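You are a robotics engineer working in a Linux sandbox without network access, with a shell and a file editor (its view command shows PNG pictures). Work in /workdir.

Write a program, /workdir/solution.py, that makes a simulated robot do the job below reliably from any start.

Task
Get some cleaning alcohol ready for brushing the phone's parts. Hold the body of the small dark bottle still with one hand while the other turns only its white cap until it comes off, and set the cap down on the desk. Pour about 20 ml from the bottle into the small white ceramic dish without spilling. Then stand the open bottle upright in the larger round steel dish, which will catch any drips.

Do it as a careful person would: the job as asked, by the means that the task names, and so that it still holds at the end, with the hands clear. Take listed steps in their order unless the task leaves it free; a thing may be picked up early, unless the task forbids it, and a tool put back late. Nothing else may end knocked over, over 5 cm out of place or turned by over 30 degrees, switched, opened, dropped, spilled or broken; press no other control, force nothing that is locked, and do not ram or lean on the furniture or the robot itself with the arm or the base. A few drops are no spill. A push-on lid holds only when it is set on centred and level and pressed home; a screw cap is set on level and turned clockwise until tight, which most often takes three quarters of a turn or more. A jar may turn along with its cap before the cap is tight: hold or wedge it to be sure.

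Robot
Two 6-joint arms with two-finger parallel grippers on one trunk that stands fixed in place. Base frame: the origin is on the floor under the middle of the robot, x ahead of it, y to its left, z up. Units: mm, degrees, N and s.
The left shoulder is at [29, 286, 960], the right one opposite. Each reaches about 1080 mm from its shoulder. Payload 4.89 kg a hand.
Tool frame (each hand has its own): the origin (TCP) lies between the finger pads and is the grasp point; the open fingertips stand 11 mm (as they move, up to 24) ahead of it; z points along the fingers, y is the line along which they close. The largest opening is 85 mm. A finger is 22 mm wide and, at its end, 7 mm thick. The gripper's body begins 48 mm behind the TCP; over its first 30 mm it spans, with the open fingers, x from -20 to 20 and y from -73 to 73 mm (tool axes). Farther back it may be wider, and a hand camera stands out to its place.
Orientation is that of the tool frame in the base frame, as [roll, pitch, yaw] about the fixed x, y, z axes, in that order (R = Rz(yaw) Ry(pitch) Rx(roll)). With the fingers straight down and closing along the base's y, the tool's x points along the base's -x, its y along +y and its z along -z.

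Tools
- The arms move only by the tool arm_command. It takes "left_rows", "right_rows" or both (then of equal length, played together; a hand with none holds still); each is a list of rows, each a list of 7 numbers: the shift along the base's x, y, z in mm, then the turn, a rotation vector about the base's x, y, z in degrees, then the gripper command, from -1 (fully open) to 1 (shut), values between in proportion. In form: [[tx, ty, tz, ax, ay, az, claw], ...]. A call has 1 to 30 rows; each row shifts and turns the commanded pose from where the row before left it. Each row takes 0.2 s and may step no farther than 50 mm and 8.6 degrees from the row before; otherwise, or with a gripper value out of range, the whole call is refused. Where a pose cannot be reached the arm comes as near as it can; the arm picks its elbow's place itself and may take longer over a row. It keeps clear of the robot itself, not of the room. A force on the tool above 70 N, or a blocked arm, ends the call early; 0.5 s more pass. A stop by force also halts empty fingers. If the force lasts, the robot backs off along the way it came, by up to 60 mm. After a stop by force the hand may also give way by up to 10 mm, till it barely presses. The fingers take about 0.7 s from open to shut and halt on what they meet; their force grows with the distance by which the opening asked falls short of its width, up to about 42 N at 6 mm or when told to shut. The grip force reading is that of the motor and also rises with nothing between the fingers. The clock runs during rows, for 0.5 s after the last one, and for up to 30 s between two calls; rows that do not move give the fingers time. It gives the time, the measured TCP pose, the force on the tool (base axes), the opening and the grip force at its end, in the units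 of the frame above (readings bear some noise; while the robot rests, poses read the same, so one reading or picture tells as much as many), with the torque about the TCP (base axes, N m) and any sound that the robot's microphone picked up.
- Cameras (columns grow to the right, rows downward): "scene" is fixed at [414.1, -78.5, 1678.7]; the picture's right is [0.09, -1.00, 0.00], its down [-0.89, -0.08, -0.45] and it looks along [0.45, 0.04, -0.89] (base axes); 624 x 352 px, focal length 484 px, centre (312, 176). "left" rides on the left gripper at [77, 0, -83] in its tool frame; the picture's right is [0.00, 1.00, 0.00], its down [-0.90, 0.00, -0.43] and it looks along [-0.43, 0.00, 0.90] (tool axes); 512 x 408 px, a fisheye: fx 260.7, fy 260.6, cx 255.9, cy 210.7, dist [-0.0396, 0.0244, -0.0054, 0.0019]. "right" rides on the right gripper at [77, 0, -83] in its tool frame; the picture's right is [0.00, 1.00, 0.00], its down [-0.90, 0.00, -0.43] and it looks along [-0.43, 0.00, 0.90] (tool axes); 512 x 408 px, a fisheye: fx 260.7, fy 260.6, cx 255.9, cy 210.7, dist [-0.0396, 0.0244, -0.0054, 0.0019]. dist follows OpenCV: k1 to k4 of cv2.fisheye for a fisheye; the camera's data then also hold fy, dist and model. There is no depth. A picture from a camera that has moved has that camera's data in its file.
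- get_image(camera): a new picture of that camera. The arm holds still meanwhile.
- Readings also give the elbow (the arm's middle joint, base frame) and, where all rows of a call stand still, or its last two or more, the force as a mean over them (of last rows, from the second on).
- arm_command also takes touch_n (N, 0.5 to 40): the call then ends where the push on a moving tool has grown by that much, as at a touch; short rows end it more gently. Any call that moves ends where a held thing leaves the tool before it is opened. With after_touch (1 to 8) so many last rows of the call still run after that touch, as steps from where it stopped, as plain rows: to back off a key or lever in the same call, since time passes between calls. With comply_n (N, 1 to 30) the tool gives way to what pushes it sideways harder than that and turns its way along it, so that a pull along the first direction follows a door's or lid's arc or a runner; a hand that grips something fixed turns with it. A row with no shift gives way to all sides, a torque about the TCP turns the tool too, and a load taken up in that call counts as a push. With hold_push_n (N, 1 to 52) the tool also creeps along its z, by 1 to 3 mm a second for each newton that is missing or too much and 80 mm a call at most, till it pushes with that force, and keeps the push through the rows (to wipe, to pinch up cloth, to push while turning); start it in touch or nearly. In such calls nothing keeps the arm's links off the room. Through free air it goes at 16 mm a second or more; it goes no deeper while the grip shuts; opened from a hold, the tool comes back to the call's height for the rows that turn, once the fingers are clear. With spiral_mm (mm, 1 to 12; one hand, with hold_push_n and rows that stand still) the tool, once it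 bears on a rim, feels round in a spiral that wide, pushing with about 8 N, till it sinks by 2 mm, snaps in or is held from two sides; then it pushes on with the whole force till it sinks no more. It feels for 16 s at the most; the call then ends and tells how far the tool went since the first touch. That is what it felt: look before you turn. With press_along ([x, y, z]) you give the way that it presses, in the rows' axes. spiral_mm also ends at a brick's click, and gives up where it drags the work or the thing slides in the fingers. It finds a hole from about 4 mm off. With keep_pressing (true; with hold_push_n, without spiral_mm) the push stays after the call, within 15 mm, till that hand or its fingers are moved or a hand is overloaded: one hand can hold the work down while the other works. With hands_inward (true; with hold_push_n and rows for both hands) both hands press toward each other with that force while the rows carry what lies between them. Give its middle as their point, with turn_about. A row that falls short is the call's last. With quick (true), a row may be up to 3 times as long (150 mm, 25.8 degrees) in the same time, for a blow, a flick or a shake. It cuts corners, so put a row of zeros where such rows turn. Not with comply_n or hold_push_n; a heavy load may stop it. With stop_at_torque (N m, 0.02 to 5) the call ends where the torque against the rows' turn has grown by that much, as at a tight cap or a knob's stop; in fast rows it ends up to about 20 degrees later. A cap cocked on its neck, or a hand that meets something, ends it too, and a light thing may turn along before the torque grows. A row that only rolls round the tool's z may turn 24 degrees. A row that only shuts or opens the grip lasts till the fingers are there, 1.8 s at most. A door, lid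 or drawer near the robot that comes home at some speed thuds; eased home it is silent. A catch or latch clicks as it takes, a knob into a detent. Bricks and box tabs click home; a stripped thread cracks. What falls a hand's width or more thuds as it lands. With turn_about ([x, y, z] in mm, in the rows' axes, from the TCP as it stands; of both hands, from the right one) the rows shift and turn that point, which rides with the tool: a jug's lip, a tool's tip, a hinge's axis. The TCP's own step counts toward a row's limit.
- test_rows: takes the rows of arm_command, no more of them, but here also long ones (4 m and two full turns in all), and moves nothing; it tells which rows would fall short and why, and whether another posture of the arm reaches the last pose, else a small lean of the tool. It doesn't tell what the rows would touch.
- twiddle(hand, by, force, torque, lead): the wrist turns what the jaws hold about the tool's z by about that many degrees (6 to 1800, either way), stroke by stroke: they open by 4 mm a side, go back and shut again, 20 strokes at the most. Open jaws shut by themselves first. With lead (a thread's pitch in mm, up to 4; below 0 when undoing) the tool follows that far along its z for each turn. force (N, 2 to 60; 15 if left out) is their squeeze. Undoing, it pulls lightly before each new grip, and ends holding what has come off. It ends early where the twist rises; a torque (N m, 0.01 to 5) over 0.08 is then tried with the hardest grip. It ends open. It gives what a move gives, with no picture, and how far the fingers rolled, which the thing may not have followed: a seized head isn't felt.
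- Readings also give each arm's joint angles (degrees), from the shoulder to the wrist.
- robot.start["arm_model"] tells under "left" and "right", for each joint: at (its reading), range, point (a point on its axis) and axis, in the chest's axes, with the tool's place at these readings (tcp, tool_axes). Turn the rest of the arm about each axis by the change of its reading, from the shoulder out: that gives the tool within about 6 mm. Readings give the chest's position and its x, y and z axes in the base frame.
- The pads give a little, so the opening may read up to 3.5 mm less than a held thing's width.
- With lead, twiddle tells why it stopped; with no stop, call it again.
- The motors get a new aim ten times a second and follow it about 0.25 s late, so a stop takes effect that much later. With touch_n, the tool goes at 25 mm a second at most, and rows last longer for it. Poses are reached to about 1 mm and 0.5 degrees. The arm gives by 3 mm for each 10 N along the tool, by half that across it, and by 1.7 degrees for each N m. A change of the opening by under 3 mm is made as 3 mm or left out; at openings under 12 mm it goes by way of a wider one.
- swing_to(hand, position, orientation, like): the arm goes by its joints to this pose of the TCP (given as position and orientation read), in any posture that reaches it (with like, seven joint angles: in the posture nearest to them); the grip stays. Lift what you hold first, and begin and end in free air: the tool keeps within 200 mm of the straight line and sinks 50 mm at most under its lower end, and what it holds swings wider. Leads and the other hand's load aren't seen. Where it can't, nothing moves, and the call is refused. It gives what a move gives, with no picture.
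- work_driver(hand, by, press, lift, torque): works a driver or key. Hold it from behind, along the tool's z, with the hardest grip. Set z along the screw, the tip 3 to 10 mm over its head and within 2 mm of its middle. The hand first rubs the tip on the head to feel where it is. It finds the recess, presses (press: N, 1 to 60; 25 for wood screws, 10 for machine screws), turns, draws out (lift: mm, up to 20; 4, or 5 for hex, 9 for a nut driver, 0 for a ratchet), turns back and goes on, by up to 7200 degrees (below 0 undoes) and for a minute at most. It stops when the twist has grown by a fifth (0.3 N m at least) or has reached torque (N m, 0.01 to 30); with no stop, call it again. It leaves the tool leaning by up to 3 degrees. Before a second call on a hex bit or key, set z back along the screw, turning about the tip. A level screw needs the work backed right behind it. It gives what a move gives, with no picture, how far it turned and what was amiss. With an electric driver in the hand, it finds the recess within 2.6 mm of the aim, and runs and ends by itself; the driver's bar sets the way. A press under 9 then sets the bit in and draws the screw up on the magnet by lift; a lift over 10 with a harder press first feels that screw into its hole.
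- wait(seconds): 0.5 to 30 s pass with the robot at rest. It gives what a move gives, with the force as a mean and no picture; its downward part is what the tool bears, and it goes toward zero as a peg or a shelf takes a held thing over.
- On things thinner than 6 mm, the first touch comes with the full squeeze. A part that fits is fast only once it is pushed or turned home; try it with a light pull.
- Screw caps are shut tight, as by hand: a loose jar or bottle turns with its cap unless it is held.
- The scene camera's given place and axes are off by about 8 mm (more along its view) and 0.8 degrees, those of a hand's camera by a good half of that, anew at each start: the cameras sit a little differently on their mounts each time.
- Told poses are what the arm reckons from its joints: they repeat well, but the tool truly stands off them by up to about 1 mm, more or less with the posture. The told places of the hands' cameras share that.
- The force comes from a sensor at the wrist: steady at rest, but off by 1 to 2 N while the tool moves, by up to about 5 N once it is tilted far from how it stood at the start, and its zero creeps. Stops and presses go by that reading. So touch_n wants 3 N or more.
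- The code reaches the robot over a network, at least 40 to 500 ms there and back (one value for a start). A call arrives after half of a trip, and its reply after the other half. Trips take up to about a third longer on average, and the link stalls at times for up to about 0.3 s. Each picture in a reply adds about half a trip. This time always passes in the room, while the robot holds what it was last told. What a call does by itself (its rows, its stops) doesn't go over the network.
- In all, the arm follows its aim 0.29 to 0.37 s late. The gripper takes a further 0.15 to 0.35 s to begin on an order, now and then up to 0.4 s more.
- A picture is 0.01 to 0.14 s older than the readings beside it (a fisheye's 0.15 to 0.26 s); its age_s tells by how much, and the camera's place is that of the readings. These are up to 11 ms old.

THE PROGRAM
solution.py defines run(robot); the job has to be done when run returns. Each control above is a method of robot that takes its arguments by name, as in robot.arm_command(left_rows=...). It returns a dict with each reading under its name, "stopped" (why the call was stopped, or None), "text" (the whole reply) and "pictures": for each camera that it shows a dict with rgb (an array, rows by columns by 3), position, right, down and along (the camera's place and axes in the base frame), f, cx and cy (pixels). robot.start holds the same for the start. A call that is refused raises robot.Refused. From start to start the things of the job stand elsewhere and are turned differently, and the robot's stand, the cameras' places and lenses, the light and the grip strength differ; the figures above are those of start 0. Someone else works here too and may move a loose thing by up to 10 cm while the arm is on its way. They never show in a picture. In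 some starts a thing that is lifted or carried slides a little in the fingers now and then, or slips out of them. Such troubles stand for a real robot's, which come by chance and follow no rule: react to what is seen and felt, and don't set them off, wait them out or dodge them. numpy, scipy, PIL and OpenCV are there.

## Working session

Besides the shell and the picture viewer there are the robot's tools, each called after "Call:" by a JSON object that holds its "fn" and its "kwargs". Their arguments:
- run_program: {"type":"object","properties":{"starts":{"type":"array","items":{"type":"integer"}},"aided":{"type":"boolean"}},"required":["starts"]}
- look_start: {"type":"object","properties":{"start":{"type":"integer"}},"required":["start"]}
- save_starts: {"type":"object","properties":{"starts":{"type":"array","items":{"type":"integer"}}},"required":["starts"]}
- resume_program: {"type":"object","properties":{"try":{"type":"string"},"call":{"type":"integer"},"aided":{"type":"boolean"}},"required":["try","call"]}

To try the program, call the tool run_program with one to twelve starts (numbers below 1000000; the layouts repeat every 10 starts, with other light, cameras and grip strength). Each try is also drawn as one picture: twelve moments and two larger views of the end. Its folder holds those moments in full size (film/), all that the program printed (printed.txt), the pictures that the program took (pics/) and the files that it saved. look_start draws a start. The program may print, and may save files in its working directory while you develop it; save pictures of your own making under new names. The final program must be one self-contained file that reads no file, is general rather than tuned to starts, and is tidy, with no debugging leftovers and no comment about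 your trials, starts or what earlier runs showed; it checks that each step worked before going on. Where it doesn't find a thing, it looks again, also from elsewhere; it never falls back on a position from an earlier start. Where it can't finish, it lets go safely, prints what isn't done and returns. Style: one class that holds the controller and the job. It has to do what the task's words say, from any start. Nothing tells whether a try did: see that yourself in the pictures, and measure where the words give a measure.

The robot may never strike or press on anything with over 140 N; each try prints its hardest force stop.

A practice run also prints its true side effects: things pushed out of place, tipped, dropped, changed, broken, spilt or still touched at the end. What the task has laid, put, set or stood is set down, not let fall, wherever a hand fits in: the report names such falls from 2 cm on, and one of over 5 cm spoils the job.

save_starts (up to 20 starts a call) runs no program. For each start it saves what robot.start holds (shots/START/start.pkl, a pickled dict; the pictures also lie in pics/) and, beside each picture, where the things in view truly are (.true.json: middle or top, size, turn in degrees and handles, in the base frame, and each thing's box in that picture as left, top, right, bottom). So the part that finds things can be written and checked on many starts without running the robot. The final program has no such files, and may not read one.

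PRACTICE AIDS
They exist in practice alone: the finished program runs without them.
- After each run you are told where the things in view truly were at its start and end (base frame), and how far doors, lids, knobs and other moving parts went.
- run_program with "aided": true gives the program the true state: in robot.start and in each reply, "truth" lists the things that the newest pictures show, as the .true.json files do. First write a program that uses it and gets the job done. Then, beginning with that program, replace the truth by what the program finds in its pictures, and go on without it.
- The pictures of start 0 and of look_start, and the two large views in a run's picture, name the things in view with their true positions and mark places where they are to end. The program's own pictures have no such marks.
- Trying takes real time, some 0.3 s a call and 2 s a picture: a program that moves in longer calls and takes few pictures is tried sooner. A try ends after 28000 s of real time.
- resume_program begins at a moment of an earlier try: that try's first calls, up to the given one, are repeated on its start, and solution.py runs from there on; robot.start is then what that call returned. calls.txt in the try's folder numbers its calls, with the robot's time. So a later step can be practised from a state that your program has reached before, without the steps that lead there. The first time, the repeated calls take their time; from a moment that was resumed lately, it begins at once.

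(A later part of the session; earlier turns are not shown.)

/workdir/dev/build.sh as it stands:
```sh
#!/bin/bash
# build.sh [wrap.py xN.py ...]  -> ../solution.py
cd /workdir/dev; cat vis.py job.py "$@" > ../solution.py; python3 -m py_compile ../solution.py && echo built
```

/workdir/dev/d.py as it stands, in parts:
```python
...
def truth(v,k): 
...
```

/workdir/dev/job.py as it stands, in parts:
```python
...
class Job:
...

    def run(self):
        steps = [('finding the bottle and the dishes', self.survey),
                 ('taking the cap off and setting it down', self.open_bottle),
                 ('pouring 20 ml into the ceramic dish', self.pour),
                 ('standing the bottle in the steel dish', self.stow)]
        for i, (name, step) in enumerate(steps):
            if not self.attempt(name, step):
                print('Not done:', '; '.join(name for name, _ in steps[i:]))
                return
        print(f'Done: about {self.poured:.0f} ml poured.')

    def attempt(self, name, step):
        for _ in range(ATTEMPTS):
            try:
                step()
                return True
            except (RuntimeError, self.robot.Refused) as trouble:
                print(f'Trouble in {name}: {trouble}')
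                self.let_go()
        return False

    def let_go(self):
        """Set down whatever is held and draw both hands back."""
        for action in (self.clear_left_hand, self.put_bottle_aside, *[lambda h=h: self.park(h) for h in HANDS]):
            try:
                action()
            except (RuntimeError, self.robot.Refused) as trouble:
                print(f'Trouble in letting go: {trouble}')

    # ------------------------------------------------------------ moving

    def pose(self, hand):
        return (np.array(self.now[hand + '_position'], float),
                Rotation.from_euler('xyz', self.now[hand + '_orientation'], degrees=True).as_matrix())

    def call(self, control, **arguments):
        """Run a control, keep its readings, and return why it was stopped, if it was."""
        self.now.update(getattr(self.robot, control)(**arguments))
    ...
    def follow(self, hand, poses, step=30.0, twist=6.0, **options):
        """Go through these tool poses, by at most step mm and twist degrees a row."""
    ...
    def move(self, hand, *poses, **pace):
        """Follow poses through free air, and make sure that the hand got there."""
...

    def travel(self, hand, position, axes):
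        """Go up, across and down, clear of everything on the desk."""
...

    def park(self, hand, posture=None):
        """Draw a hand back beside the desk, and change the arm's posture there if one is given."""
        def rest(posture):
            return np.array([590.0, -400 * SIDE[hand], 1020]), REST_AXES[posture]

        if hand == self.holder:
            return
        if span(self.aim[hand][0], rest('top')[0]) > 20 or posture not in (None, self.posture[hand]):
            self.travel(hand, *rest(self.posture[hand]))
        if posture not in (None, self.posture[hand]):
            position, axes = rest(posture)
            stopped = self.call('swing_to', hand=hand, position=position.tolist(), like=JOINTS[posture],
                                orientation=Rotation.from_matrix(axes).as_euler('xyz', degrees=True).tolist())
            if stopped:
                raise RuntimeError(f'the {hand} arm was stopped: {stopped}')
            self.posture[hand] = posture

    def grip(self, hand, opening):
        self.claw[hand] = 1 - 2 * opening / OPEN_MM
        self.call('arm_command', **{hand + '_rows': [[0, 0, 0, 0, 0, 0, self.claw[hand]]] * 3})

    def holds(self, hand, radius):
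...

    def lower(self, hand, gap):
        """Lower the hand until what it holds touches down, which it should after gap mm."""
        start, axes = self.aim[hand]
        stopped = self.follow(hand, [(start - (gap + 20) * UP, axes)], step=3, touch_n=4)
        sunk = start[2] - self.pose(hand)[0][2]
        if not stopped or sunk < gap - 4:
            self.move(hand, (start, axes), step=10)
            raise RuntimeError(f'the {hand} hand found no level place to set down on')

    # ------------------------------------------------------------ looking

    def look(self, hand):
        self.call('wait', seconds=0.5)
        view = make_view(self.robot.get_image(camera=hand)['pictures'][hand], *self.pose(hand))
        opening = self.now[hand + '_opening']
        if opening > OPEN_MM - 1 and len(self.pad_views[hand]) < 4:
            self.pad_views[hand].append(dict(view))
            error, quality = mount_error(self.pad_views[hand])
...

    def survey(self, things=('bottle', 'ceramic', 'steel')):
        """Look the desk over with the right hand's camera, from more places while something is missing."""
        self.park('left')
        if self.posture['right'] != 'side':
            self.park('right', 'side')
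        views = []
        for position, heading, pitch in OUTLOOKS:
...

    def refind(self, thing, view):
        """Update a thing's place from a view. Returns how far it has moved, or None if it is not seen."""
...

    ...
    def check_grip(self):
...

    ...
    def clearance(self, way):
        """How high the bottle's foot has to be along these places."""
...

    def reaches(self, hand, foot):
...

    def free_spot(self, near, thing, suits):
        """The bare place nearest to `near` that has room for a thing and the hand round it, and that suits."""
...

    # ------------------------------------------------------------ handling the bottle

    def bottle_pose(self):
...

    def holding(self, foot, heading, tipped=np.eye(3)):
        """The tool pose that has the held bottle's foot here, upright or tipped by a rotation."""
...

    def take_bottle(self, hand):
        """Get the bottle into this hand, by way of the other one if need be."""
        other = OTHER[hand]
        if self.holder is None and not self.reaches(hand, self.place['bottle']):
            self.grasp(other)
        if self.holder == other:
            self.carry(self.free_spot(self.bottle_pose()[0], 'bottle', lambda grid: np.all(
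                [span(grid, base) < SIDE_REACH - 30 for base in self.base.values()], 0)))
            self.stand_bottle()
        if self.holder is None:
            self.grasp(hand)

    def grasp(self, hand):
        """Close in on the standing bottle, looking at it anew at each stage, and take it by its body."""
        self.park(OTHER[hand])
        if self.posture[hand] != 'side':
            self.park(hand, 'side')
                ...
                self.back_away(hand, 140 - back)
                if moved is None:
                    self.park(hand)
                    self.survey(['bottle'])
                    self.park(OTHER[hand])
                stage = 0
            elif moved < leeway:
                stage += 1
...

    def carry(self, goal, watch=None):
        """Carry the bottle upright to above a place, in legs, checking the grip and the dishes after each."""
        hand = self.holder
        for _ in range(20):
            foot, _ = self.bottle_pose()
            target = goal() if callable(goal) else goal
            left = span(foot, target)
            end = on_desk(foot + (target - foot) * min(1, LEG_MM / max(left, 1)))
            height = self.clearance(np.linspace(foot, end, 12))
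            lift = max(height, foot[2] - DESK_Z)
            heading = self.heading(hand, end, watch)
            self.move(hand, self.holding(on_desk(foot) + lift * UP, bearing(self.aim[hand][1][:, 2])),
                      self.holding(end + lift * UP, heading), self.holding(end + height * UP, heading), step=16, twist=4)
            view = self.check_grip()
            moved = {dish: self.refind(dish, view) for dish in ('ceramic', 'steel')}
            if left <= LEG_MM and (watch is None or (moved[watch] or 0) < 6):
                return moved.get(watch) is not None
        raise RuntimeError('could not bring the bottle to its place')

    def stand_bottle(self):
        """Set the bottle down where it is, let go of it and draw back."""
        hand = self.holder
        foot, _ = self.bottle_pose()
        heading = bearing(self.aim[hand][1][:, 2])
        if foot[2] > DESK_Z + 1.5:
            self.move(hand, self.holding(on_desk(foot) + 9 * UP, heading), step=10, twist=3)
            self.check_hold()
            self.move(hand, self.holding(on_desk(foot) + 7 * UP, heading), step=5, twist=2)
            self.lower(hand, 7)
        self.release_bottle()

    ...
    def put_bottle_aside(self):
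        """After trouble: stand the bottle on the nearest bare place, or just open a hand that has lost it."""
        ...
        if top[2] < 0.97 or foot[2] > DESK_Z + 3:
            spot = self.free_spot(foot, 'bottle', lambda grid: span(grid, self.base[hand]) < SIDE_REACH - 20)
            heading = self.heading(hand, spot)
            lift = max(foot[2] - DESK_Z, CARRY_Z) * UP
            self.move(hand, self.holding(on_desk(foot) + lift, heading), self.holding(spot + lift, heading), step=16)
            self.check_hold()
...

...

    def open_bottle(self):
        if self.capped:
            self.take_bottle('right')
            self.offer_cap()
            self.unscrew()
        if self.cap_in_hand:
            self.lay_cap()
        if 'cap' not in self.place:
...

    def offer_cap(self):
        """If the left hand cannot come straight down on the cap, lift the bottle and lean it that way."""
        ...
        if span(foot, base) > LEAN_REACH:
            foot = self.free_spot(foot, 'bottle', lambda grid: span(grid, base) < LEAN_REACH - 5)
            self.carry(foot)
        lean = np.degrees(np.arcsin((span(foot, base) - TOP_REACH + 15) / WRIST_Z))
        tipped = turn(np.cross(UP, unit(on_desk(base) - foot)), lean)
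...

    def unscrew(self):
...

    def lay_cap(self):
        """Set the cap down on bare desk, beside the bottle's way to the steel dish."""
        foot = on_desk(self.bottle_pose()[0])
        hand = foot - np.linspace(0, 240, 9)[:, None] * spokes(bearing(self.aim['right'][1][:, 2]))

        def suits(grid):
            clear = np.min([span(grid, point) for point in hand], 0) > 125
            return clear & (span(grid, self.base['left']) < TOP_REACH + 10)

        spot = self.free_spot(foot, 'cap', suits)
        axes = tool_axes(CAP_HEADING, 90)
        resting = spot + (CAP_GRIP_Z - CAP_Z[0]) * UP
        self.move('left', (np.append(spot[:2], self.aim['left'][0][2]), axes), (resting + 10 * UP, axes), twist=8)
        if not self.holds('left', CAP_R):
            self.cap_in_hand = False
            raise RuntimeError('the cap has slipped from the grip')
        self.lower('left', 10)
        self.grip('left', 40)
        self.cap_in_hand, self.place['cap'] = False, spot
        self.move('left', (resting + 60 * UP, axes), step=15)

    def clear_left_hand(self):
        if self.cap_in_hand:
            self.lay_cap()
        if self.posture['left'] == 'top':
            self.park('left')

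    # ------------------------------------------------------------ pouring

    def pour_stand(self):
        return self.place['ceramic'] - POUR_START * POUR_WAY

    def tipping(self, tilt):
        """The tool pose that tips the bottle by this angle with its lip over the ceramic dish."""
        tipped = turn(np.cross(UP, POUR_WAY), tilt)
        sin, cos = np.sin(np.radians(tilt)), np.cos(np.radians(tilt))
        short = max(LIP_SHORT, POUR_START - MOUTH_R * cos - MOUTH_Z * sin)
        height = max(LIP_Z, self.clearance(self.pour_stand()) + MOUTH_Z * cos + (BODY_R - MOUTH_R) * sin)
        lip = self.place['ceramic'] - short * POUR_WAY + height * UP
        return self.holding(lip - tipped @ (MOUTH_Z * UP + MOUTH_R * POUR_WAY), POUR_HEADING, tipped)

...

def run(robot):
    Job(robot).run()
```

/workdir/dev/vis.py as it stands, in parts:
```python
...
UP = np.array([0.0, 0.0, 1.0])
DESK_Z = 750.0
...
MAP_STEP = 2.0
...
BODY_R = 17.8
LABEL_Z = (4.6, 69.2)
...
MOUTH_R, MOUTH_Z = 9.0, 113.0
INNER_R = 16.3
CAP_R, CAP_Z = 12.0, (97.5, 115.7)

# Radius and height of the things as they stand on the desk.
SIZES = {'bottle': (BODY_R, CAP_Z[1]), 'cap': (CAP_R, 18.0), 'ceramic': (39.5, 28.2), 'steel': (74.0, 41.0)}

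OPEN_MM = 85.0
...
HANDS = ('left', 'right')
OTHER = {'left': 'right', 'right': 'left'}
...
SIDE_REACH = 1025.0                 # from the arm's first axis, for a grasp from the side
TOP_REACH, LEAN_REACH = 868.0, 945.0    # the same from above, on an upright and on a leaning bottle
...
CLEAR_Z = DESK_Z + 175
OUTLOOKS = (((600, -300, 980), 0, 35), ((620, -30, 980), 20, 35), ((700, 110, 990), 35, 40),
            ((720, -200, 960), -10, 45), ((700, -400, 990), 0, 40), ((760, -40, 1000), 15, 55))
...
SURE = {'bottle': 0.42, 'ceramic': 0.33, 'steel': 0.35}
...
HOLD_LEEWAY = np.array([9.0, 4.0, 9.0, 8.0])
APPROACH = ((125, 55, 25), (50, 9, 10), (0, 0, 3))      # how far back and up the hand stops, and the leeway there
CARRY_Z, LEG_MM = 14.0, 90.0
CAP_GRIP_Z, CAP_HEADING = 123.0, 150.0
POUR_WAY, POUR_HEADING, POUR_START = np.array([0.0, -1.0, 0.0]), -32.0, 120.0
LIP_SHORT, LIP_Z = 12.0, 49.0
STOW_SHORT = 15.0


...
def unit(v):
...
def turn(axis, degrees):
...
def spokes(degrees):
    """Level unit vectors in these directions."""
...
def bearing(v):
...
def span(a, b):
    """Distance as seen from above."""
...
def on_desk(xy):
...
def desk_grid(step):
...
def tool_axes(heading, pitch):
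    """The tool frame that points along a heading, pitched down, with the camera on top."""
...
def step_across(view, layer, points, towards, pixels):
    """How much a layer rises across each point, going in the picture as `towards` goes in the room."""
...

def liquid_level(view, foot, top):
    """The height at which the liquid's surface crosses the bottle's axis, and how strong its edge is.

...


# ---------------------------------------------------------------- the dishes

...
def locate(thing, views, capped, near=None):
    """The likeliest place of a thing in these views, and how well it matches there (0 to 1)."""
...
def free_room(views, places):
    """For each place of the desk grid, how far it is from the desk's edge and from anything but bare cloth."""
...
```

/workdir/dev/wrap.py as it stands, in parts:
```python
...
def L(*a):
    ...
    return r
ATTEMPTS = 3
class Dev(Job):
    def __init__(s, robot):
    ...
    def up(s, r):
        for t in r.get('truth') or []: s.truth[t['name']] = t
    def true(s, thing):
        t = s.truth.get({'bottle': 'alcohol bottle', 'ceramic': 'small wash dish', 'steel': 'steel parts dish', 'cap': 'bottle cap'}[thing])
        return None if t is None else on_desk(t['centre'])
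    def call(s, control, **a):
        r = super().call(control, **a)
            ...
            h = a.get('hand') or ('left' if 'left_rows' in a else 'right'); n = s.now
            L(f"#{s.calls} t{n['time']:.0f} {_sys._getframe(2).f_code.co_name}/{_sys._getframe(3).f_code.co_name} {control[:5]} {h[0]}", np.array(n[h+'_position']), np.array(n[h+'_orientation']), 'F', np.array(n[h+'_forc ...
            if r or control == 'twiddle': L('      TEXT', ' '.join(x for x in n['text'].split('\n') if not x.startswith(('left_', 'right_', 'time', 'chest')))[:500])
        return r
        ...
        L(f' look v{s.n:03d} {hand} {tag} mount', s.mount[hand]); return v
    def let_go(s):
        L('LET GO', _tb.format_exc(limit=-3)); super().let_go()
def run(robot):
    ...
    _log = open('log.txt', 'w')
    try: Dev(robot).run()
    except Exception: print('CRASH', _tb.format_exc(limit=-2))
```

```bash
cd /workdir; python3 dev/mont.py 3 1 runs/011_start30/v05[0-3]*.pkl runs/011_start30/v029*.pkl runs/011_start30/v036*.pkl; cut -c1-230 runs/011_start37/log.txt | tail -32
```

```text
   locate bottle 1 [851.9 181.1] 0.48 err [-0.1  0.1]
#48 t87 grasp/take_bottle arm_c r [852.4 182.1 807.4] [-179.6  -79.5   37. ] F [1.5 0.6 3. ] o 33.7 43.9 q [ 27  71   0  42  12 -80  -2]  
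 look v012 right check_grip mount [-1.1  1.7  0.7]
   held [-0.3 -0.3 -0.8 11. ] 0.62 tilt 0.5 err [-0.5 -0.2 -1.3] true tilt 0
#51 t90 move/travel arm_c l [ 589.2  399.6 1019.5] [-179.9  -54.5   -0.1] F [ 1.4 -2.2 -0.2] o 84.7 0.1 q [-20   0   0 112 -15 -74 -12]  
#52 t95 unscrew/open_bottle swing l [ 590.2  399.9 1020. ] [-179.9    0.   180. ] F [-0.2 -0.3 -0.7] o 84.7 0.1 q [-12   6   0 102 108  90 -12]  
#53 t97 unscrew/open_bottle arm_c l [ 590.2  399.9 1020. ] [-179.9    0.   180. ] F [-0.3 -0.1 -0.6] o 44.9 0.1 q [-12   6   0 102 108  90 -12]  
 look v013 right check_grip mount [-1.1  1.7  0.7]
   held [-0.3 -0.3 -0.8 11. ] 0.64 tilt 0.5 err [-0.4 -0.2 -1.3] true tilt 0
#56 t102 move/travel arm_c l [851.1 180.7 912.1] [179.4   0.3 150.1] F [-0.3 -0.6  0.2] o 44.9 0.0 q [  8  51   0  50 102  90 -22]  
#57 t104 move/unscrew arm_c l [851.4 182.4 872. ] [179.4   0.1 150.1] F [-0.1  0.5  0. ] o 44.9 0.0 q [  8  52   0  53 106  90 -22]  
#58 t129 open_bottle/attempt twidd l [852.1 181.3 880.4] [-179.6   -0.1  -40.3] F [ 0.1  0.  -0.6] o 23.5 43.4 q [  8  52   0  52 105  90 147] it has come off its thread and is still held 
      TEXT fingers rolled: -350.0 strokes: 3 stopped: it has come off its thread and is still held
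#59 t131 move/unscrew arm_c l [852.1 181.2 915.1] [-179.6   -0.1  -40.3] F [ 0.5 -0.4 -0.6] o 23.5 43.9 q [  8  51   0  50 101  90 147]  
#60 t136 move/lay_cap arm_c l [838.9  14.  901.4] [179.8   0.1 150.1] F [-0.2 -0.2  0.1] o 23.5 44.4 q [ 19  62   0  30  92  90 -11]  
LET GO Traceback (most recent call last):
  File "solution.py", line 765, in open_bottle
    self.lay_cap()
    ~~~~~~~~~~~~^^
  File "solution.py", line 820, in lay_cap
    self.move('left', (np.append(spot[:2], self.aim['left'][0][2]), axes), (resting + 10 * UP, axes), twist=8)
    ~~~~~~~~~^^^^^^^^^^^^^^^^^^^^^^^^^^^^^^^^^^^^^^^^^^^^^^^^^^^^^^^^^^^^^^^^^^^^^^^^^^^^^^^^^^^^^^^^^^^^^^^^^
  File "solution.py", line 502, in move
    raise RuntimeError(f'the {hand} hand does not reach {np.round(poses[-1][0])}')
RuntimeError: the left hand does not reach [838.  14. 786.]

#61 t138 move/lay_cap arm_c l [838.1  13.3 901.3] [-179.7   -0.1  150.2] F [ 0.4 -0.2  0.2] o 23.5 43.7 q [ 19  62   0  30  92  90 -11]  
#62 t140 release_bottle/stand_bottle arm_c r [852.3 182.  807.9] [-179.4  -79.9   36.8] F [1.8 0.5 2.7] o 45.2 0.1 q [ 27  71   0  42  12 -80  -2]  
#63 t142 release_bottle/stand_bottle arm_c r [852.3 182.  807.9] [-179.4  -79.9   36.8] F [1.7 0.8 2.7] o 85.3 0.0 q [ 27  71   0  42  12 -80  -2]  
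#64 t144 move/back_away arm_c r [766.2 116.5 843.7] [-179.5  -80.    36.9] F [2.  1.  2.8] o 85.3 0.1 q [ 25  53   0  74  26 -78  -2]  
#65 t148 move/travel arm_c l [ 589.5  401.3 1019.4] [179.6   0.  179.6] F [-0.1 -0.8 -0.3] o 23.1 44.1 q [-12   5   0 103 108  90 -13]  
#66 t152 move/travel arm_c r [ 590.4 -398.9 1020.1] [-179.2  -54.9   -0.6] F [1.8 1.6 2.5] o 85.3 0.1 q [-20   0   0 112 -15 -73 -12]  
```

View /workdir/m.png

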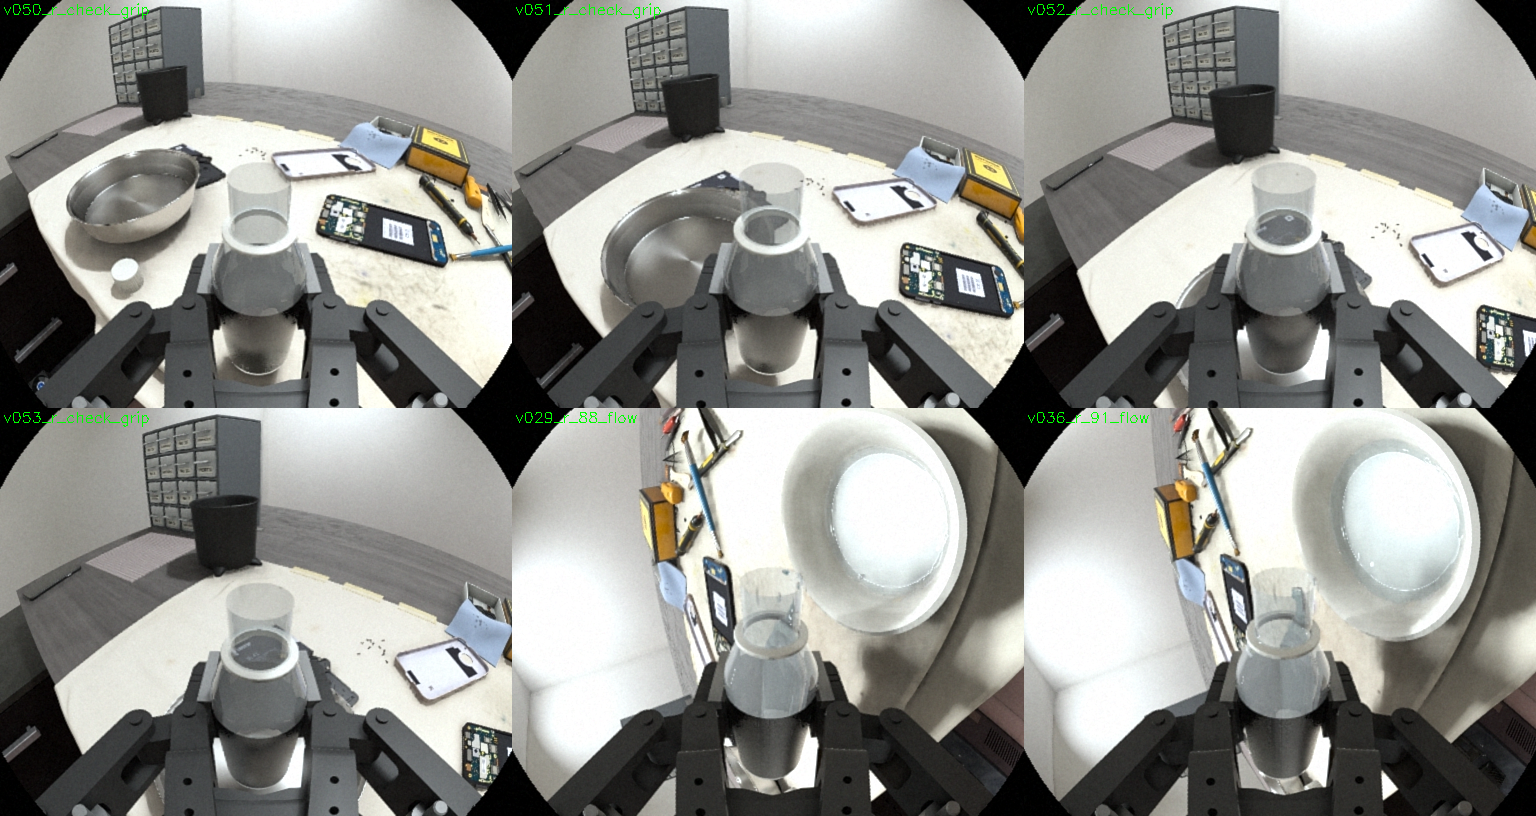

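```bash
cd /workdir/dev; cp job.py job_old1.py; cp vis.py vis_old1.py
python3 - <<'E'
import re
s=open('job.py').read()
def rep(a,b,cnt=1):
    global s
    assert s.count(a)>=1,a
    s=s.replace(a,b,cnt)
def between(a,b,new):
    global s
    i=s.index(a); j=s.index(b,i); s=s[:i]+new+s[j:]

between("    def run(self):","    # ------------------------------------------------------------ moving",'''    def run(self):
        steps = [('taking the cap off', self.open_bottle),
                 ('setting the cap down', self.lay_cap),
                 ('pouring 20 ml into the ceramic dish', self.pour),
                 ('standing the bottle in the steel dish', self.stow)]
        for i, (name, step) in enumerate(steps):
            if not self.attempt(name, step):
                print('Not done:', '; '.join(name for name, _ in steps[i:]))
                return
        if 'cap' not in self.place:
            print('Not done: setting the cap down; it slipped from the fingers')
        print(f'About {self.poured:.0f} ml are poured, and the bottle stands in the steel dish.')

    def attempt(self, name, step):
        for _ in range(ATTEMPTS):
            try:
                self.survey()
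                step()
                return True
            except (RuntimeError, self.robot.Refused) as trouble:
                print(f'Trouble in {name}: {trouble}')
                self.let_go()
        return False

    def let_go(self):
        """Set down whatever is held and draw both hands back."""
        for action in (self.clear_left_hand, self.put_bottle_aside, self.park_both):
            for _ in range(3):
                try:
                    action()
                    break
                except (RuntimeError, self.robot.Refused) as trouble:
                    print(f'Trouble in letting go: {trouble}')

''')
rep('''        if hand == self.holder:
            return
''','''        if hand == self.holder or hand == 'left' and self.cap_in_hand:
            return
''')
rep('''    def grip(self, hand, opening):''','''    def park_both(self):
        for hand in HANDS:
            self.park(hand)

    def grip(self, hand, opening):''')
between("    def lower(self","    # ------------------------------------------------------------ looking",'''    def lower(self, hand, gap, leeway):
        """Lower the hand until what it holds touches down, which it should after gap mm."""
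        start, axes = self.aim[hand]
        stopped = self.follow(hand, [(start - (gap + 20) * UP, axes)], step=3, touch_n=4)
        sunk = start[2] - self.pose(hand)[0][2]
        if not stopped or sunk < gap - leeway:
            self.room[span(desk_grid(MAP_STEP), start) < 40] = 0
            self.move(hand, (start + 10 * UP, axes), step=10)
            raise RuntimeError(f'the {hand} hand found no level place to set down on')

''')
between("    def survey(self","    def refind(",'''    def survey(self):
        """Find the things whose places are not known, from more outlooks as long as one is missing."""
        things = [thing for thing in SURE if thing not in self.place and not (thing == 'bottle' and self.holder)]
        if not things:
            return
        self.put_bottle_aside()
        self.park('left')
        if self.posture['right'] != 'side':
            self.park('right', 'side')
        views = []
        for position, heading, pitch in OUTLOOKS:
            self.travel('right', np.array(position, float), tool_axes(heading, pitch))
            views.append(self.look('right'))
            if len(views) >= 2:
                found = {thing: locate(thing, views, self.capped) for thing in things}
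                missing = [thing for thing in things if found[thing][1] < SURE[thing]]
                if not missing:
                    self.place.update({thing: place for thing, (place, _) in found.items()})
                    if self.room is None:
                        self.room = free_room(views, self.place)
                    return
        raise RuntimeError('not found: ' + ', '.join(missing))

''')
between("    def free_spot(self","    # ------------------------------------------------------------ handling the bottle",'''    def free_places(self, thing, suits):
        """The bare places that suit and have room for a thing and the hand round it."""
        grid = desk_grid(MAP_STEP)
        good = (self.room > SIZES[thing][0] + 12) & suits(grid)
        for other, place in self.place.items():
            if other != thing:
                good &= span(grid, place) > SIZES[other][0] + (50 if other == 'steel' else 42)
        return grid[good]

    def free_spot(self, near, thing, suits):
        places = self.free_places(thing, suits)
        if not len(places):
            raise RuntimeError(f'there is no free place for the {thing}')
        return places[span(places, near).argmin()]

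''')
between("    def take_bottle(self","    def grasp(",'''    def take_bottle(self, hand):
        """Get the bottle into this hand, by way of the other one if need be."""
        def shared(grid):
            return np.all([span(grid, base) < SIDE_REACH - 30 for base in self.base.values()], 0)

        other = OTHER[hand]
        if self.holder is None and not self.reaches(hand, self.place['bottle']):
            self.grasp(other)
        if self.holder == other:
            start = self.bottle_pose()[0]
            self.carry(lambda: self.free_spot(start, 'bottle', shared))
            self.stand_bottle()
        if self.holder is None:
            self.grasp(hand)

''')
rep('''                if moved is None:
                    self.park(hand)
                    self.survey(['bottle'])
                    self.park(OTHER[hand])
                stage = 0
''','''                if moved is None:
                    del self.place['bottle']
                    raise RuntimeError('the bottle is not where it was')
                stage = 0
''')
between("    def carry(self","    def stand_bottle(",'''    def carry(self, goal, watch=None):
        """Carry the bottle upright to above goal(), in legs, checking the grip and the dishes after each.

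        A dish that is watched is kept in view, and has to be seen at the end.
        """
        hand = self.holder
        for _ in range(20):
            foot, target = self.bottle_pose()[0], goal()
            end = on_desk(foot + (target - foot) * min(1, LEG_MM / max(span(foot, target), 1)))
            if not self.reaches(hand, end):
                raise RuntimeError(f'the bottle has to go beyond the {hand} arm')
            height = self.clearance(np.linspace(foot, end, 12)) * UP
            lift = np.maximum(height, foot - on_desk(foot))
            heading = self.heading(hand, end, watch)
            self.move(hand, self.holding(on_desk(foot) + lift, bearing(self.aim[hand][1][:, 2])),
                      self.holding(end + lift, heading), self.holding(end + height, heading), step=16, twist=4)
            view = self.check_grip()
            seen = [dish for dish in ('ceramic', 'steel') if self.refind(dish, view) is not None]
            if span(end, goal()) < 8:
                if watch and watch not in seen:
                    del self.place[watch]
                    raise RuntimeError(f'the {watch} dish is not where it was')
                return
        raise RuntimeError('could not bring the bottle to its place')

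''')
rep("self.lower(hand, 7)","self.lower(hand, 7, 4)")
rep('''            spot = self.free_spot(foot, 'bottle', lambda grid: span(grid, self.base[hand]) < SIDE_REACH - 20)
            heading = self.heading(hand, spot)
            lift = max(foot[2] - DESK_Z, CARRY_Z) * UP
''','''            spot = self.free_spot(foot, 'bottle', lambda grid: span(grid, self.base[hand]) < SIDE_REACH - 20)
            heading = self.heading(hand, spot)
            lift = max(foot[2] - DESK_Z, self.clearance(np.linspace(foot, spot, 12))) * UP
''')
between("    def open_bottle(self","    def offer_cap(",'''    def open_bottle(self):
        if self.capped:
            self.take_bottle('right')
            self.offer_cap()
            self.unscrew()

''')
rep('''            foot = self.free_spot(foot, 'bottle', lambda grid: span(grid, base) < LEAN_REACH - 5)
            self.carry(foot)
''','''            self.carry(lambda: self.free_spot(foot, 'bottle', lambda grid: span(grid, base) < LEAN_REACH - 5))
            foot = on_desk(self.bottle_pose()[0])
''')
between("    def lay_cap(self","def run(robot):",'''    def lay_cap(self):
        """Set the cap down on bare desk, well to the left of the right hand, which makes way if it must."""
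        def suits(grid):
            position, axes = self.aim['right']
            aside = (grid - position) @ spokes(bearing(axes[:, 2]) + 90)
            return (aside > 115) & (span(grid, self.base['left']) < TOP_REACH)

        if self.cap_in_hand:
            if self.holder and not len(self.free_places('cap', suits)):
                position, axes = self.aim['left']
                self.move('left', (np.append(position[:2], CLEAR_Z + 50), axes))
                self.carry(self.pour_stand)
            spot = self.free_spot(self.aim['left'][0], 'cap', suits)
            axes = tool_axes(CAP_HEADING, 90)
            resting = spot + (CAP_GRIP_Z - CAP_Z[0]) * UP
            self.travel('left', resting + 15 * UP, axes)
            if self.holds('left', CAP_R):
                self.lower('left', 15, 12)
                self.place['cap'] = spot
            self.grip('left', 40)
            self.cap_in_hand = False
        self.park('left')

    def clear_left_hand(self):
        if self.posture['left'] == 'top':
            self.lay_cap()

    # ------------------------------------------------------------ pouring

    def pour_stand(self):
        return self.place['ceramic'] - POUR_START * POUR_WAY

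    def tipping(self, tilt):
        """The tool pose that tips the bottle by this angle with its lip over the ceramic dish."""
        tipped = turn(np.cross(UP, POUR_WAY), tilt)
        sin, cos = np.sin(np.radians(tilt)), np.cos(np.radians(tilt))
        short = max(LIP_SHORT, POUR_START - MOUTH_R * cos - MOUTH_Z * sin)
        height = max(LIP_Z, self.clearance(self.pour_stand()) + MOUTH_Z * cos + (BODY_R - MOUTH_R) * sin)
        lip = self.place['ceramic'] - short * POUR_WAY + height * UP
        return self.holding(lip - tipped @ (MOUTH_Z * UP + MOUTH_R * POUR_WAY), POUR_HEADING, tipped)

    def tip(self, tilt, twist=4.0):
        start = np.degrees(np.arccos(min(self.bottle_pose()[1][2], 1)))
        angles = np.linspace(start, tilt, 2 + int(abs(tilt - start) / 8))[1:]
        self.move('right', *map(self.tipping, angles), step=15, twist=twist)

    def gauge(self):
        """Read the liquid's level in the bottle, at tilts that bring its edge into the camera's view."""
        edges = []
        for tilt in GAUGE_TILTS:
            self.tip(tilt)
            self.call('wait', seconds=1.0)
            edges.append(level_edges(self.check_grip(), *self.bottle_pose()))
        edge = np.mean(edges, 0)
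        if edge.max() < LEVEL_SURE:
            raise RuntimeError('the level in the bottle cannot be read')
        return LEVELS[edge.argmax()]

    def steady(self):
        """Make sure that the dish is under the lip, and tell whether the bottle sits as it did."""
        before = self.hold
        place, quality = fit_rim(self.check_grip(), 'ceramic', self.place['ceramic'])
        if quality < 0.25 or span(place, self.place['ceramic']) > 10:
            raise RuntimeError('the ceramic dish is not under the lip')
        return np.all(np.abs(self.hold - before) < SLIP)

    def run_off(self, onset, tilt):
        """Tip slowly from where the flow sets in to this angle, and stay until it ends or the bottle slips."""
        self.tip(onset - 5)
        self.steady()
        self.tip(tilt, twist=0.5)
        until = self.now['time'] + RUN_OFF_S
        while self.steady():
            if self.now['time'] > until:
                return True
        return False

    def pour(self):
        """Pour in rounds: most of the measure first, then what the level in the bottle shows to be missing."""
        self.take_bottle('right')
        self.carry(self.pour_stand, 'ceramic')
        try:
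            level, offset = self.gauge(), 0.0
            self.full_level = self.full_level or level
            for _ in range(6):
                self.poured = (self.full_level - level) * ML_PER_MM
                missing = POUR_ML - self.poured
                if missing < POUR_LEEWAY:
                    return
                portion = missing if missing < 9 else missing - 6
                tilt = spill_tilt(level - portion / ML_PER_MM) + offset
                undisturbed = self.run_off(spill_tilt(level) + offset, tilt)
                level = self.gauge()
                if undisturbed:
                    offset = np.clip(tilt - spill_tilt(level), -4, 4)
            raise RuntimeError(f'only {self.poured:.0f} ml have run out')
        finally:
            self.tip(0)

    # ------------------------------------------------------------ the steel dish

    def stow_spot(self, hand):
        """A little short of the dish's middle, so that the rim stays clear of the gripper's body."""
        return self.place['steel'] - STOW_SHORT * spokes(self.heading(hand, self.place['steel']))

    def stow(self):
        """Look at the dish from beside it, where the fingers do not hide it, and stand the bottle in it."""
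        hand = 'right' if self.reaches('right', self.stow_spot('right')) else 'left'
        self.take_bottle(hand)
        self.carry(lambda: self.place['steel'] + STOW_START * POUR_WAY, 'steel')
        spot = self.stow_spot(hand)
        self.carry(lambda: spot)
        self.stand_bottle()
        view = self.look(hand)
        self.refind('steel', view)
        if self.refind('bottle', view) is None or span(self.place['bottle'], self.place['steel']) > 40:
            raise RuntimeError('the bottle is not seen standing in the dish')
        self.park_both()


''')
open('job.py','w').write(s)

s=open('vis.py').read()
rep('''INNER_R = 16.3
''','''INNER_R = 16.3
ML_PER_MM = np.pi * INNER_R ** 2 / 1000
LEVELS = np.arange(4, 64, 0.2)
# The tilt at which the liquid stops running out, for each level that is then left in the upright bottle.
SPILL_CURVE = ((4, 101.0), (12, 95.0), (21.3, 91.0), (29.3, 87.8), (40.5, 85.1), (64, 79.0))
''')
rep('''STOW_SHORT = 15.0
''','''POUR_ML, POUR_LEEWAY = 20.0, 1.5
GAUGE_TILTS, LEVEL_SURE, RUN_OFF_S = (25, 40), 0.015, 8.0
STOW_START, STOW_SHORT = 120.0, 15.0
''')
rep('''APPROACH =''','''SLIP = np.array([3.0, 3.0, 3.0, 1.5])
APPROACH =''')
between("def liquid_level(","# ---------------------------------------------------------------- the dishes",'''def level_edges(view, foot, top):
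    """For each of LEVELS, how strong an edge the liquid's surface makes if it crosses the bottle's axis there.

    The camera looks in over the label, and the liquid tints the far wall blue.
    """
    away = foot - view['eye']
    far = unit(away - (away @ top) * top)
    a = np.radians(np.linspace(-60, 60, 41))[:, None]
    wall = INNER_R * (far * np.cos(a) + np.cross(top, far) * np.sin(a))
    heights = LEVELS[:, None] - wall[:, 2] / top[2]
    points = foot + wall + heights[..., None] * top
    sight = view['eye'] - points
    crossing = wall + sight * ((LABEL_Z[1] - heights) / (sight @ top))[..., None]
    crossing -= (crossing @ top)[..., None] * top
    seen = (np.linalg.norm(crossing, axis=-1) < INNER_R - 1) & (heights > 4) & (heights < 60)
    rise, _ = step_across(view, 'tint', points, -top, 2.0)
    return (rise * seen).sum(1) / np.maximum(seen.sum(1), 12)


def spill_tilt(level):
    return float(np.interp(level, *zip(*SPILL_CURVE)))


''')
open('vis.py','w').write(s)

s=open('wrap.py').read()
rep('''ATTEMPTS = 3
''','''_le, _fr = level_edges, fit_rim
def level_edges(view, foot, top):
    e = _le(view, foot, top); k = e.argmax(); o = np.where(np.abs(LEVELS - LEVELS[k]) > 6, e, 0)
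    L(f'   LEVEL {LEVELS[k]:.1f} {e[k]:.3f} second {LEVELS[o.argmax()]:.1f} {o.max():.3f} tilt {np.degrees(np.arccos(top[2])):.1f}'); return e
def fit_rim(view, dish, guess):
    r = _fr(view, dish, guess); T = Dev.me.true(dish)
    if _sys._getframe(1).f_code.co_name == 'steady': L('   rim', r[0][:2], f'{r[1]:.2f}', '' if T is None else f'err {(r[0]-T)[:2]}')
    return r
ATTEMPTS = 4
''')
rep('''        for t in r.get('truth') or []: s.truth[t['name']] = t
''','''        for t in r.get('truth') or []:
            o = s.truth.get(t['name']); s.truth[t['name']] = t
            if o and 'centre' in t and t['name'] not in (['alcohol bottle'] if getattr(s, 'holder', 0) else []) + (['bottle cap'] if 'cap' not in getattr(s, 'place', {}) else []) and np.linalg.norm(np.subtract(o['centre'], t['centre'])) > 4:
                L('MOVED', t['name'], o['centre'], t['centre'], 'call', s.calls, 't', r.get('time'))
''')
rep('''    def let_go(s):''','''    def run_off(s, onset, tilt):
        r = super().run_off(onset, tilt); L(f'RUNOFF poured so far {s.poured:.1f} onset {onset:.1f} tilt {tilt:.1f}', r); return r
    def let_go(s):''')
rep("_sys._getframe(2).f_code.co_name\n        keep","_sys._getframe(3 if _sys._getframe(2).f_code.co_name == 'check_grip' else 2).f_code.co_name\n        keep")
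rep('''    try: Dev(robot).run()
''','''    try: Dev(robot).run(); L('END poured', Dev.me.poured, 'full', Dev.me.full_level, 't', Dev.me.now['time'], 'calls', Dev.me.calls)
''')
open('wrap.py','w').write(s)
E
./build.sh wrap.py
```

```text
built
```

Call:
{"fn": "run_program", "kwargs": {"starts": [40,41,42,43,47,48], "aided": true}}

```text
start 40: the program ran to its end; ended at 379 s after 250 calls; force stops 0; side effects: none; picture: runs/012_start40/film.png
truly, at the start (base frame, mm): alcohol bottle middle [841.0, -53.0, 806.0], turned 113.0 degrees; small wash dish middle [782.0, -264.0, 765.0], turned -15.0 degrees; steel parts dish middle [825.0, 181.0, 771.0], turned 18.0 degrees; bottle cap middle [841.0, -53.0, 857.0], turned 113.0 degrees; black board cover middle [954.0, 130.0, 752.0], turned 159.0 degrees; old phone battery middle [970.0, 200.0, 753.0], turned -16.0 degrees; speaker module middle [971.0, 165.0, 757.0], turned 26.0 degrees
truly, at the end (base frame, mm): alcohol bottle middle [834.0, 60.0, 806.0], turned 120.0 degrees; small wash dish middle [782.0, -264.0, 765.0], turned -15.0 degrees; steel parts dish middle [825.0, 181.0, 771.0], turned 18.0 degrees; new phone battery middle [850.0, -650.0, 753.0], turned -78.0 degrees
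truly, parts that move: curved tweezers leg turns from 0 (shut) to 6 (open) degrees: -0 at the start, -0 to -0 on the way, -0 at the end; long volume key slides from 0 (shut) to 1 (open) mm: -0 at the start, -0 to -0 on the way, -0 at the end; screwdriver swivel turns from 0 (shut) to 360 (open) degrees: 0 at the start, 0 to 0 on the way, 0 at the end; charger switch slides from 0 (shut) to 14 (open) mm: 0 at the start, 0 to 0 on the way, 0 at the end; straight tweezers leg turns from 0 (shut) to 8 (open) degrees: -0 at the start, -0 to -0 on the way, -0 at the end; phone power key slides from 0 (shut) to 1 (open) mm: -0 at the start, -0 to -0 on the way, -0 at the end
Trouble in standing the bottle in the steel dish: the right hand found no level place to set down on
Trouble in standing the bottle in the steel dish: the right hand found no level place to set down on
Trouble in standing the bottle in the steel dish: the right hand found no level place to set down on
Trouble in standing the bottle in the steel dish: the right hand found no level place to set down on
Not done: standing the bottle in the steel dish

start 41: the program ran to its end; ended at 443 s after 291 calls; force stops 0; side effects: none; picture: runs/012_start41/film.png
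truly, at the start (base frame, mm): alcohol bottle middle [860.0, -130.0, 806.0], turned 110.0 degrees; small wash dish middle [839.0, -331.0, 765.0], turned -82.0 degrees; steel parts dish middle [879.0, 324.0, 771.0], turned -174.0 degrees; bottle cap middle [860.0, -130.0, 857.0], turned 110.0 degrees; new phone battery middle [900.0, -600.0, 753.0], turned -78.0 degrees
truly, at the end (base frame, mm): alcohol bottle middle [866.0, 328.0, 820.0], turned 131.0 degrees; small wash dish middle [839.0, -331.0, 765.0], turned -82.0 degrees; steel parts dish middle [879.0, 324.0, 771.0], turned -174.0 degrees
truly, parts that move: curved tweezers leg turns from 0 (shut) to 6 (open) degrees: -0 at the start, -0 to -0 on the way, -0 at the end; charger switch slides from 0 (shut) to 14 (open) mm: 0 at the start, 0 to 0 on the way, 0 at the end; straight tweezers leg turns from 0 (shut) to 8 (open) degrees: -0 at the start, -0 to -0 on the way, -0 at the end; screwdriver swivel turns from 0 (shut) to 360 (open) degrees: 0 at the start, 0 to 0 on the way, 0 at the end; phone power key slides from 0 (shut) to 1 (open) mm: -0 at the start, -0 to -0 on the way, -0 at the end; long volume key slides from 0 (shut) to 1 (open) mm: -0 at the start, -0 to -0 on the way, -0 at the end
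Trouble in pouring 20 ml into the ceramic dish: the ceramic dish is not under the lip
Trouble in standing the bottle in the steel dish: the left hand found no level place to set down on
Trouble in standing the bottle in the steel dish: the bottle is not seen standing in the dish
Trouble in standing the bottle in the steel dish: the bottle is not where it was
Trouble in standing the bottle in the steel dish: the bottle is not where it was
Not done: standing the bottle in the steel dish

start 42: the program ran to its end; ended at 435 s after 242 calls; force stops 0; side effects: none; picture: runs/012_start42/film.png
truly, at the start (base frame, mm): alcohol bottle middle [762.0, -42.0, 806.0], turned -130.0 degrees; small wash dish middle [826.0, -213.0, 765.0], turned 60.0 degrees; steel parts dish middle [819.0, 242.0, 771.0], turned -75.0 degrees; bottle cap middle [762.0, -42.0, 857.0], turned -130.0 degrees
truly, at the end (base frame, mm): alcohol bottle middle [834.0, 123.0, 806.0], turned -130.0 degrees; small wash dish middle [826.0, -213.0, 765.0], turned 60.0 degrees; steel parts dish middle [819.0, 242.0, 771.0], turned -75.0 degrees; bottle cap middle [779.0, 99.0, 759.0], turned 49.0 degrees; new phone battery middle [850.0, -650.0, 753.0], turned -78.0 degrees
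truly, parts that move: curved tweezers leg turns from 0 (shut) to 6 (open) degrees: -0 at the start, -0 to -0 on the way, -0 at the end; screwdriver swivel turns from 0 (shut) to 360 (open) degrees: 0 at the start, 0 to 0 on the way, 0 at the end; long volume key slides from 0 (shut) to 1 (open) mm: -0 at the start, -0 to -0 on the way, -0 at the end; phone power key slides from 0 (shut) to 1 (open) mm: -0 at the start, -0 to -0 on the way, -0 at the end
Trouble in standing the bottle in the steel dish: the right hand found no level place to set down on
Trouble in standing the bottle in the steel dish: the right hand found no level place to set down on
Trouble in standing the bottle in the steel dish: the right hand found no level place to set down on
Trouble in standing the bottle in the steel dish: the right hand found no level place to set down on
Not done: standing the bottle in the steel dish

start 43: the program ran to its end; ended at 386 s after 248 calls; force stops 0; side effects: none; picture: runs/012_start43/film.png
truly, at the start (base frame, mm): alcohol bottle middle [841.0, -153.0, 806.0], turned -39.0 degrees; small wash dish middle [858.0, -343.0, 765.0], turned 96.0 degrees; steel parts dish middle [871.0, 64.0, 771.0], turned 112.0 degrees; bottle cap middle [841.0, -153.0, 857.0], turned -39.0 degrees
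truly, at the end (base frame, mm): alcohol bottle middle [829.0, -53.0, 806.0], turned -19.0 degrees; small wash dish middle [858.0, -343.0, 765.0], turned 96.0 degrees; steel parts dish middle [871.0, 64.0, 771.0], turned 112.0 degrees; bottle cap middle [827.0, 185.0, 759.0], turned 149.0 degrees
truly, parts that move: curved tweezers leg turns from 0 (shut) to 6 (open) degrees: -0 at the start, -0 to -0 on the way, -0 at the end; screwdriver swivel turns from 0 (shut) to 360 (open) degrees: 0 at the start, 0 to 0 on the way, 0 at the end; straight tweezers leg turns from 0 (shut) to 8 (open) degrees: -0 at the start, -0 to -0 on the way, -0 at the end; phone power key slides from 0 (shut) to 1 (open) mm: -0 at the start, -0 to -0 on the way, -0 at the end; long volume key slides from 0 (shut) to 1 (open) mm: -0 at the start, -0 to -0 on the way, -0 at the end; charger switch slides from 0 (shut) to 14 (open) mm: 0 at the start, 0 to 0 on the way, 0 at the end; broad tweezers leg turns from 0 (shut) to 4 (open) degrees: -0 at the start, -0 to -0 on the way, -0 at the end
Trouble in standing the bottle in the steel dish: the right hand found no level place to set down on
Trouble in standing the bottle in the steel dish: the right hand found no level place to set down on
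Trouble in standing the bottle in the steel dish: the right hand found no level place to set down on
Trouble in standing the bottle in the steel dish: the right hand found no level place to set down on
Not done: standing the bottle in the steel dish

start 47: the program ran to its end; ended at 512 s after 315 calls; force stops 0; side effects: none; picture: runs/012_start47/film.png
truly, at the start (base frame, mm): alcohol bottle middle [902.0, 218.0, 806.0], turned 113.0 degrees; small wash dish middle [882.0, -239.0, 765.0], turned 100.0 degrees; steel parts dish middle [866.0, 340.0, 771.0], turned 82.0 degrees; bottle cap middle [902.0, 218.0, 857.0], turned 113.0 degrees
truly, at the end (base frame, mm): alcohol bottle middle [890.0, 223.0, 806.0], turned 120.0 degrees; small wash dish middle [882.0, -239.0, 765.0], turned 100.0 degrees; steel parts dish middle [866.0, 340.0, 771.0], turned 82.0 degrees; bottle cap middle [851.0, 180.0, 759.0], turned -70.0 degrees
truly, parts that move: screwdriver swivel turns from 0 (shut) to 360 (open) degrees: 0 at the start, 0 to 0 on the way, 0 at the end; long volume key slides from 0 (shut) to 1 (open) mm: -0 at the start, -0 to -0 on the way, -0 at the end; phone power key slides from 0 (shut) to 1 (open) mm: -0 at the start, -0 to -0 on the way, -0 at the end; curved tweezers leg turns from 0 (shut) to 6 (open) degrees: -0 at the start, -0 to -0 on the way, -0 at the end; straight tweezers leg turns from 0 (shut) to 8 (open) degrees: -0 at the start, -0 to -0 on the way, -0 at the end; charger switch slides from 0 (shut) to 14 (open) mm: 0 at the start, 0 to 0 on the way, 0 at the end
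Trouble in standing the bottle in the steel dish: the left hand found no level place to set down on
Trouble in standing the bottle in the steel dish: the left hand found no level place to set down on
Trouble in standing the bottle in the steel dish: the left hand found no level place to set down on
Trouble in standing the bottle in the steel dish: the left hand found no level place to set down on
Not done: standing the bottle in the steel dish

start 48: the program ran to its end; ended at 534 s after 351 calls; force stops 0; side effects: none; picture: runs/012_start48/film.png
truly, at the start (base frame, mm): alcohol bottle middle [770.0, 90.0, 806.0], turned -60.0 degrees; small wash dish middle [817.0, -170.0, 765.0], turned -164.0 degrees; steel parts dish middle [825.0, 283.0, 771.0], turned -104.0 degrees; bottle cap middle [770.0, 90.0, 857.0], turned -60.0 degrees; curved tweezers middle [971.0, -280.0, 758.0], turned 138.0 degrees; metal spudger middle [981.0, -230.0, 754.0], turned -158.0 degrees; curved tweezers leg middle [980.0, -279.0, 756.0], turned to -0.0 degrees (shut 0.0, open 6.0); blue double brush middle [988.0, -203.0, 759.0], turned -63.0 degrees; charger switch middle [975.0, -449.0, 770.0], slid to 0.0 (shut 0.0, open 14.0); opened phone middle [962.0, -57.0, 753.0], turned -82.0 degrees
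truly, at the end (base frame, mm): alcohol bottle middle [844.0, 164.0, 806.0], turned -64.0 degrees; small wash dish middle [817.0, -170.0, 765.0], turned -164.0 degrees; steel parts dish middle [825.0, 283.0, 771.0], turned -104.0 degrees; new phone battery middle [850.0, -600.0, 753.0], turned -78.0 degrees; bottle cap middle [780.0, 90.0, 759.0], turned 120.0 degrees
truly, parts that move: curved tweezers leg turns from 0 (shut) to 6 (open) degrees: -0 at the start, -0 to -0 on the way, -0 at the end; charger switch slides from 0 (shut) to 14 (open) mm: 0 at the start, 0 to 0 on the way, 0 at the end; screwdriver swivel turns from 0 (shut) to 360 (open) degrees: 0 at the start, 0 to 0 on the way, 0 at the end; long volume key slides from 0 (shut) to 1 (open) mm: -0 at the start, -0 to -0 on the way, -0 at the end; phone power key slides from 0 (shut) to 1 (open) mm: -0 at the start, -0 to -0 on the way, -0 at the end; straight tweezers leg turns from 0 (shut) to 8 (open) degrees: -0 at the start, -0 to -0 on the way, -0 at the end
Trouble in pouring 20 ml into the ceramic dish: the ceramic dish is not where it was
Trouble in pouring 20 ml into the ceramic dish: the bottle has slid too far in the fingers
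Trouble in pouring 20 ml into the ceramic dish: the bottle is not where it was
Trouble in standing the bottle in the steel dish: the left hand found no level place to set down on
Trouble in standing the bottle in the steel dish: the left hand found no level place to set down on
Trouble in standing the bottle in the steel dish: the bottle is not where it was
Trouble in standing the bottle in the steel dish: the left hand found no level place to set down on
Not done: standing the bottle in the steel dish
```

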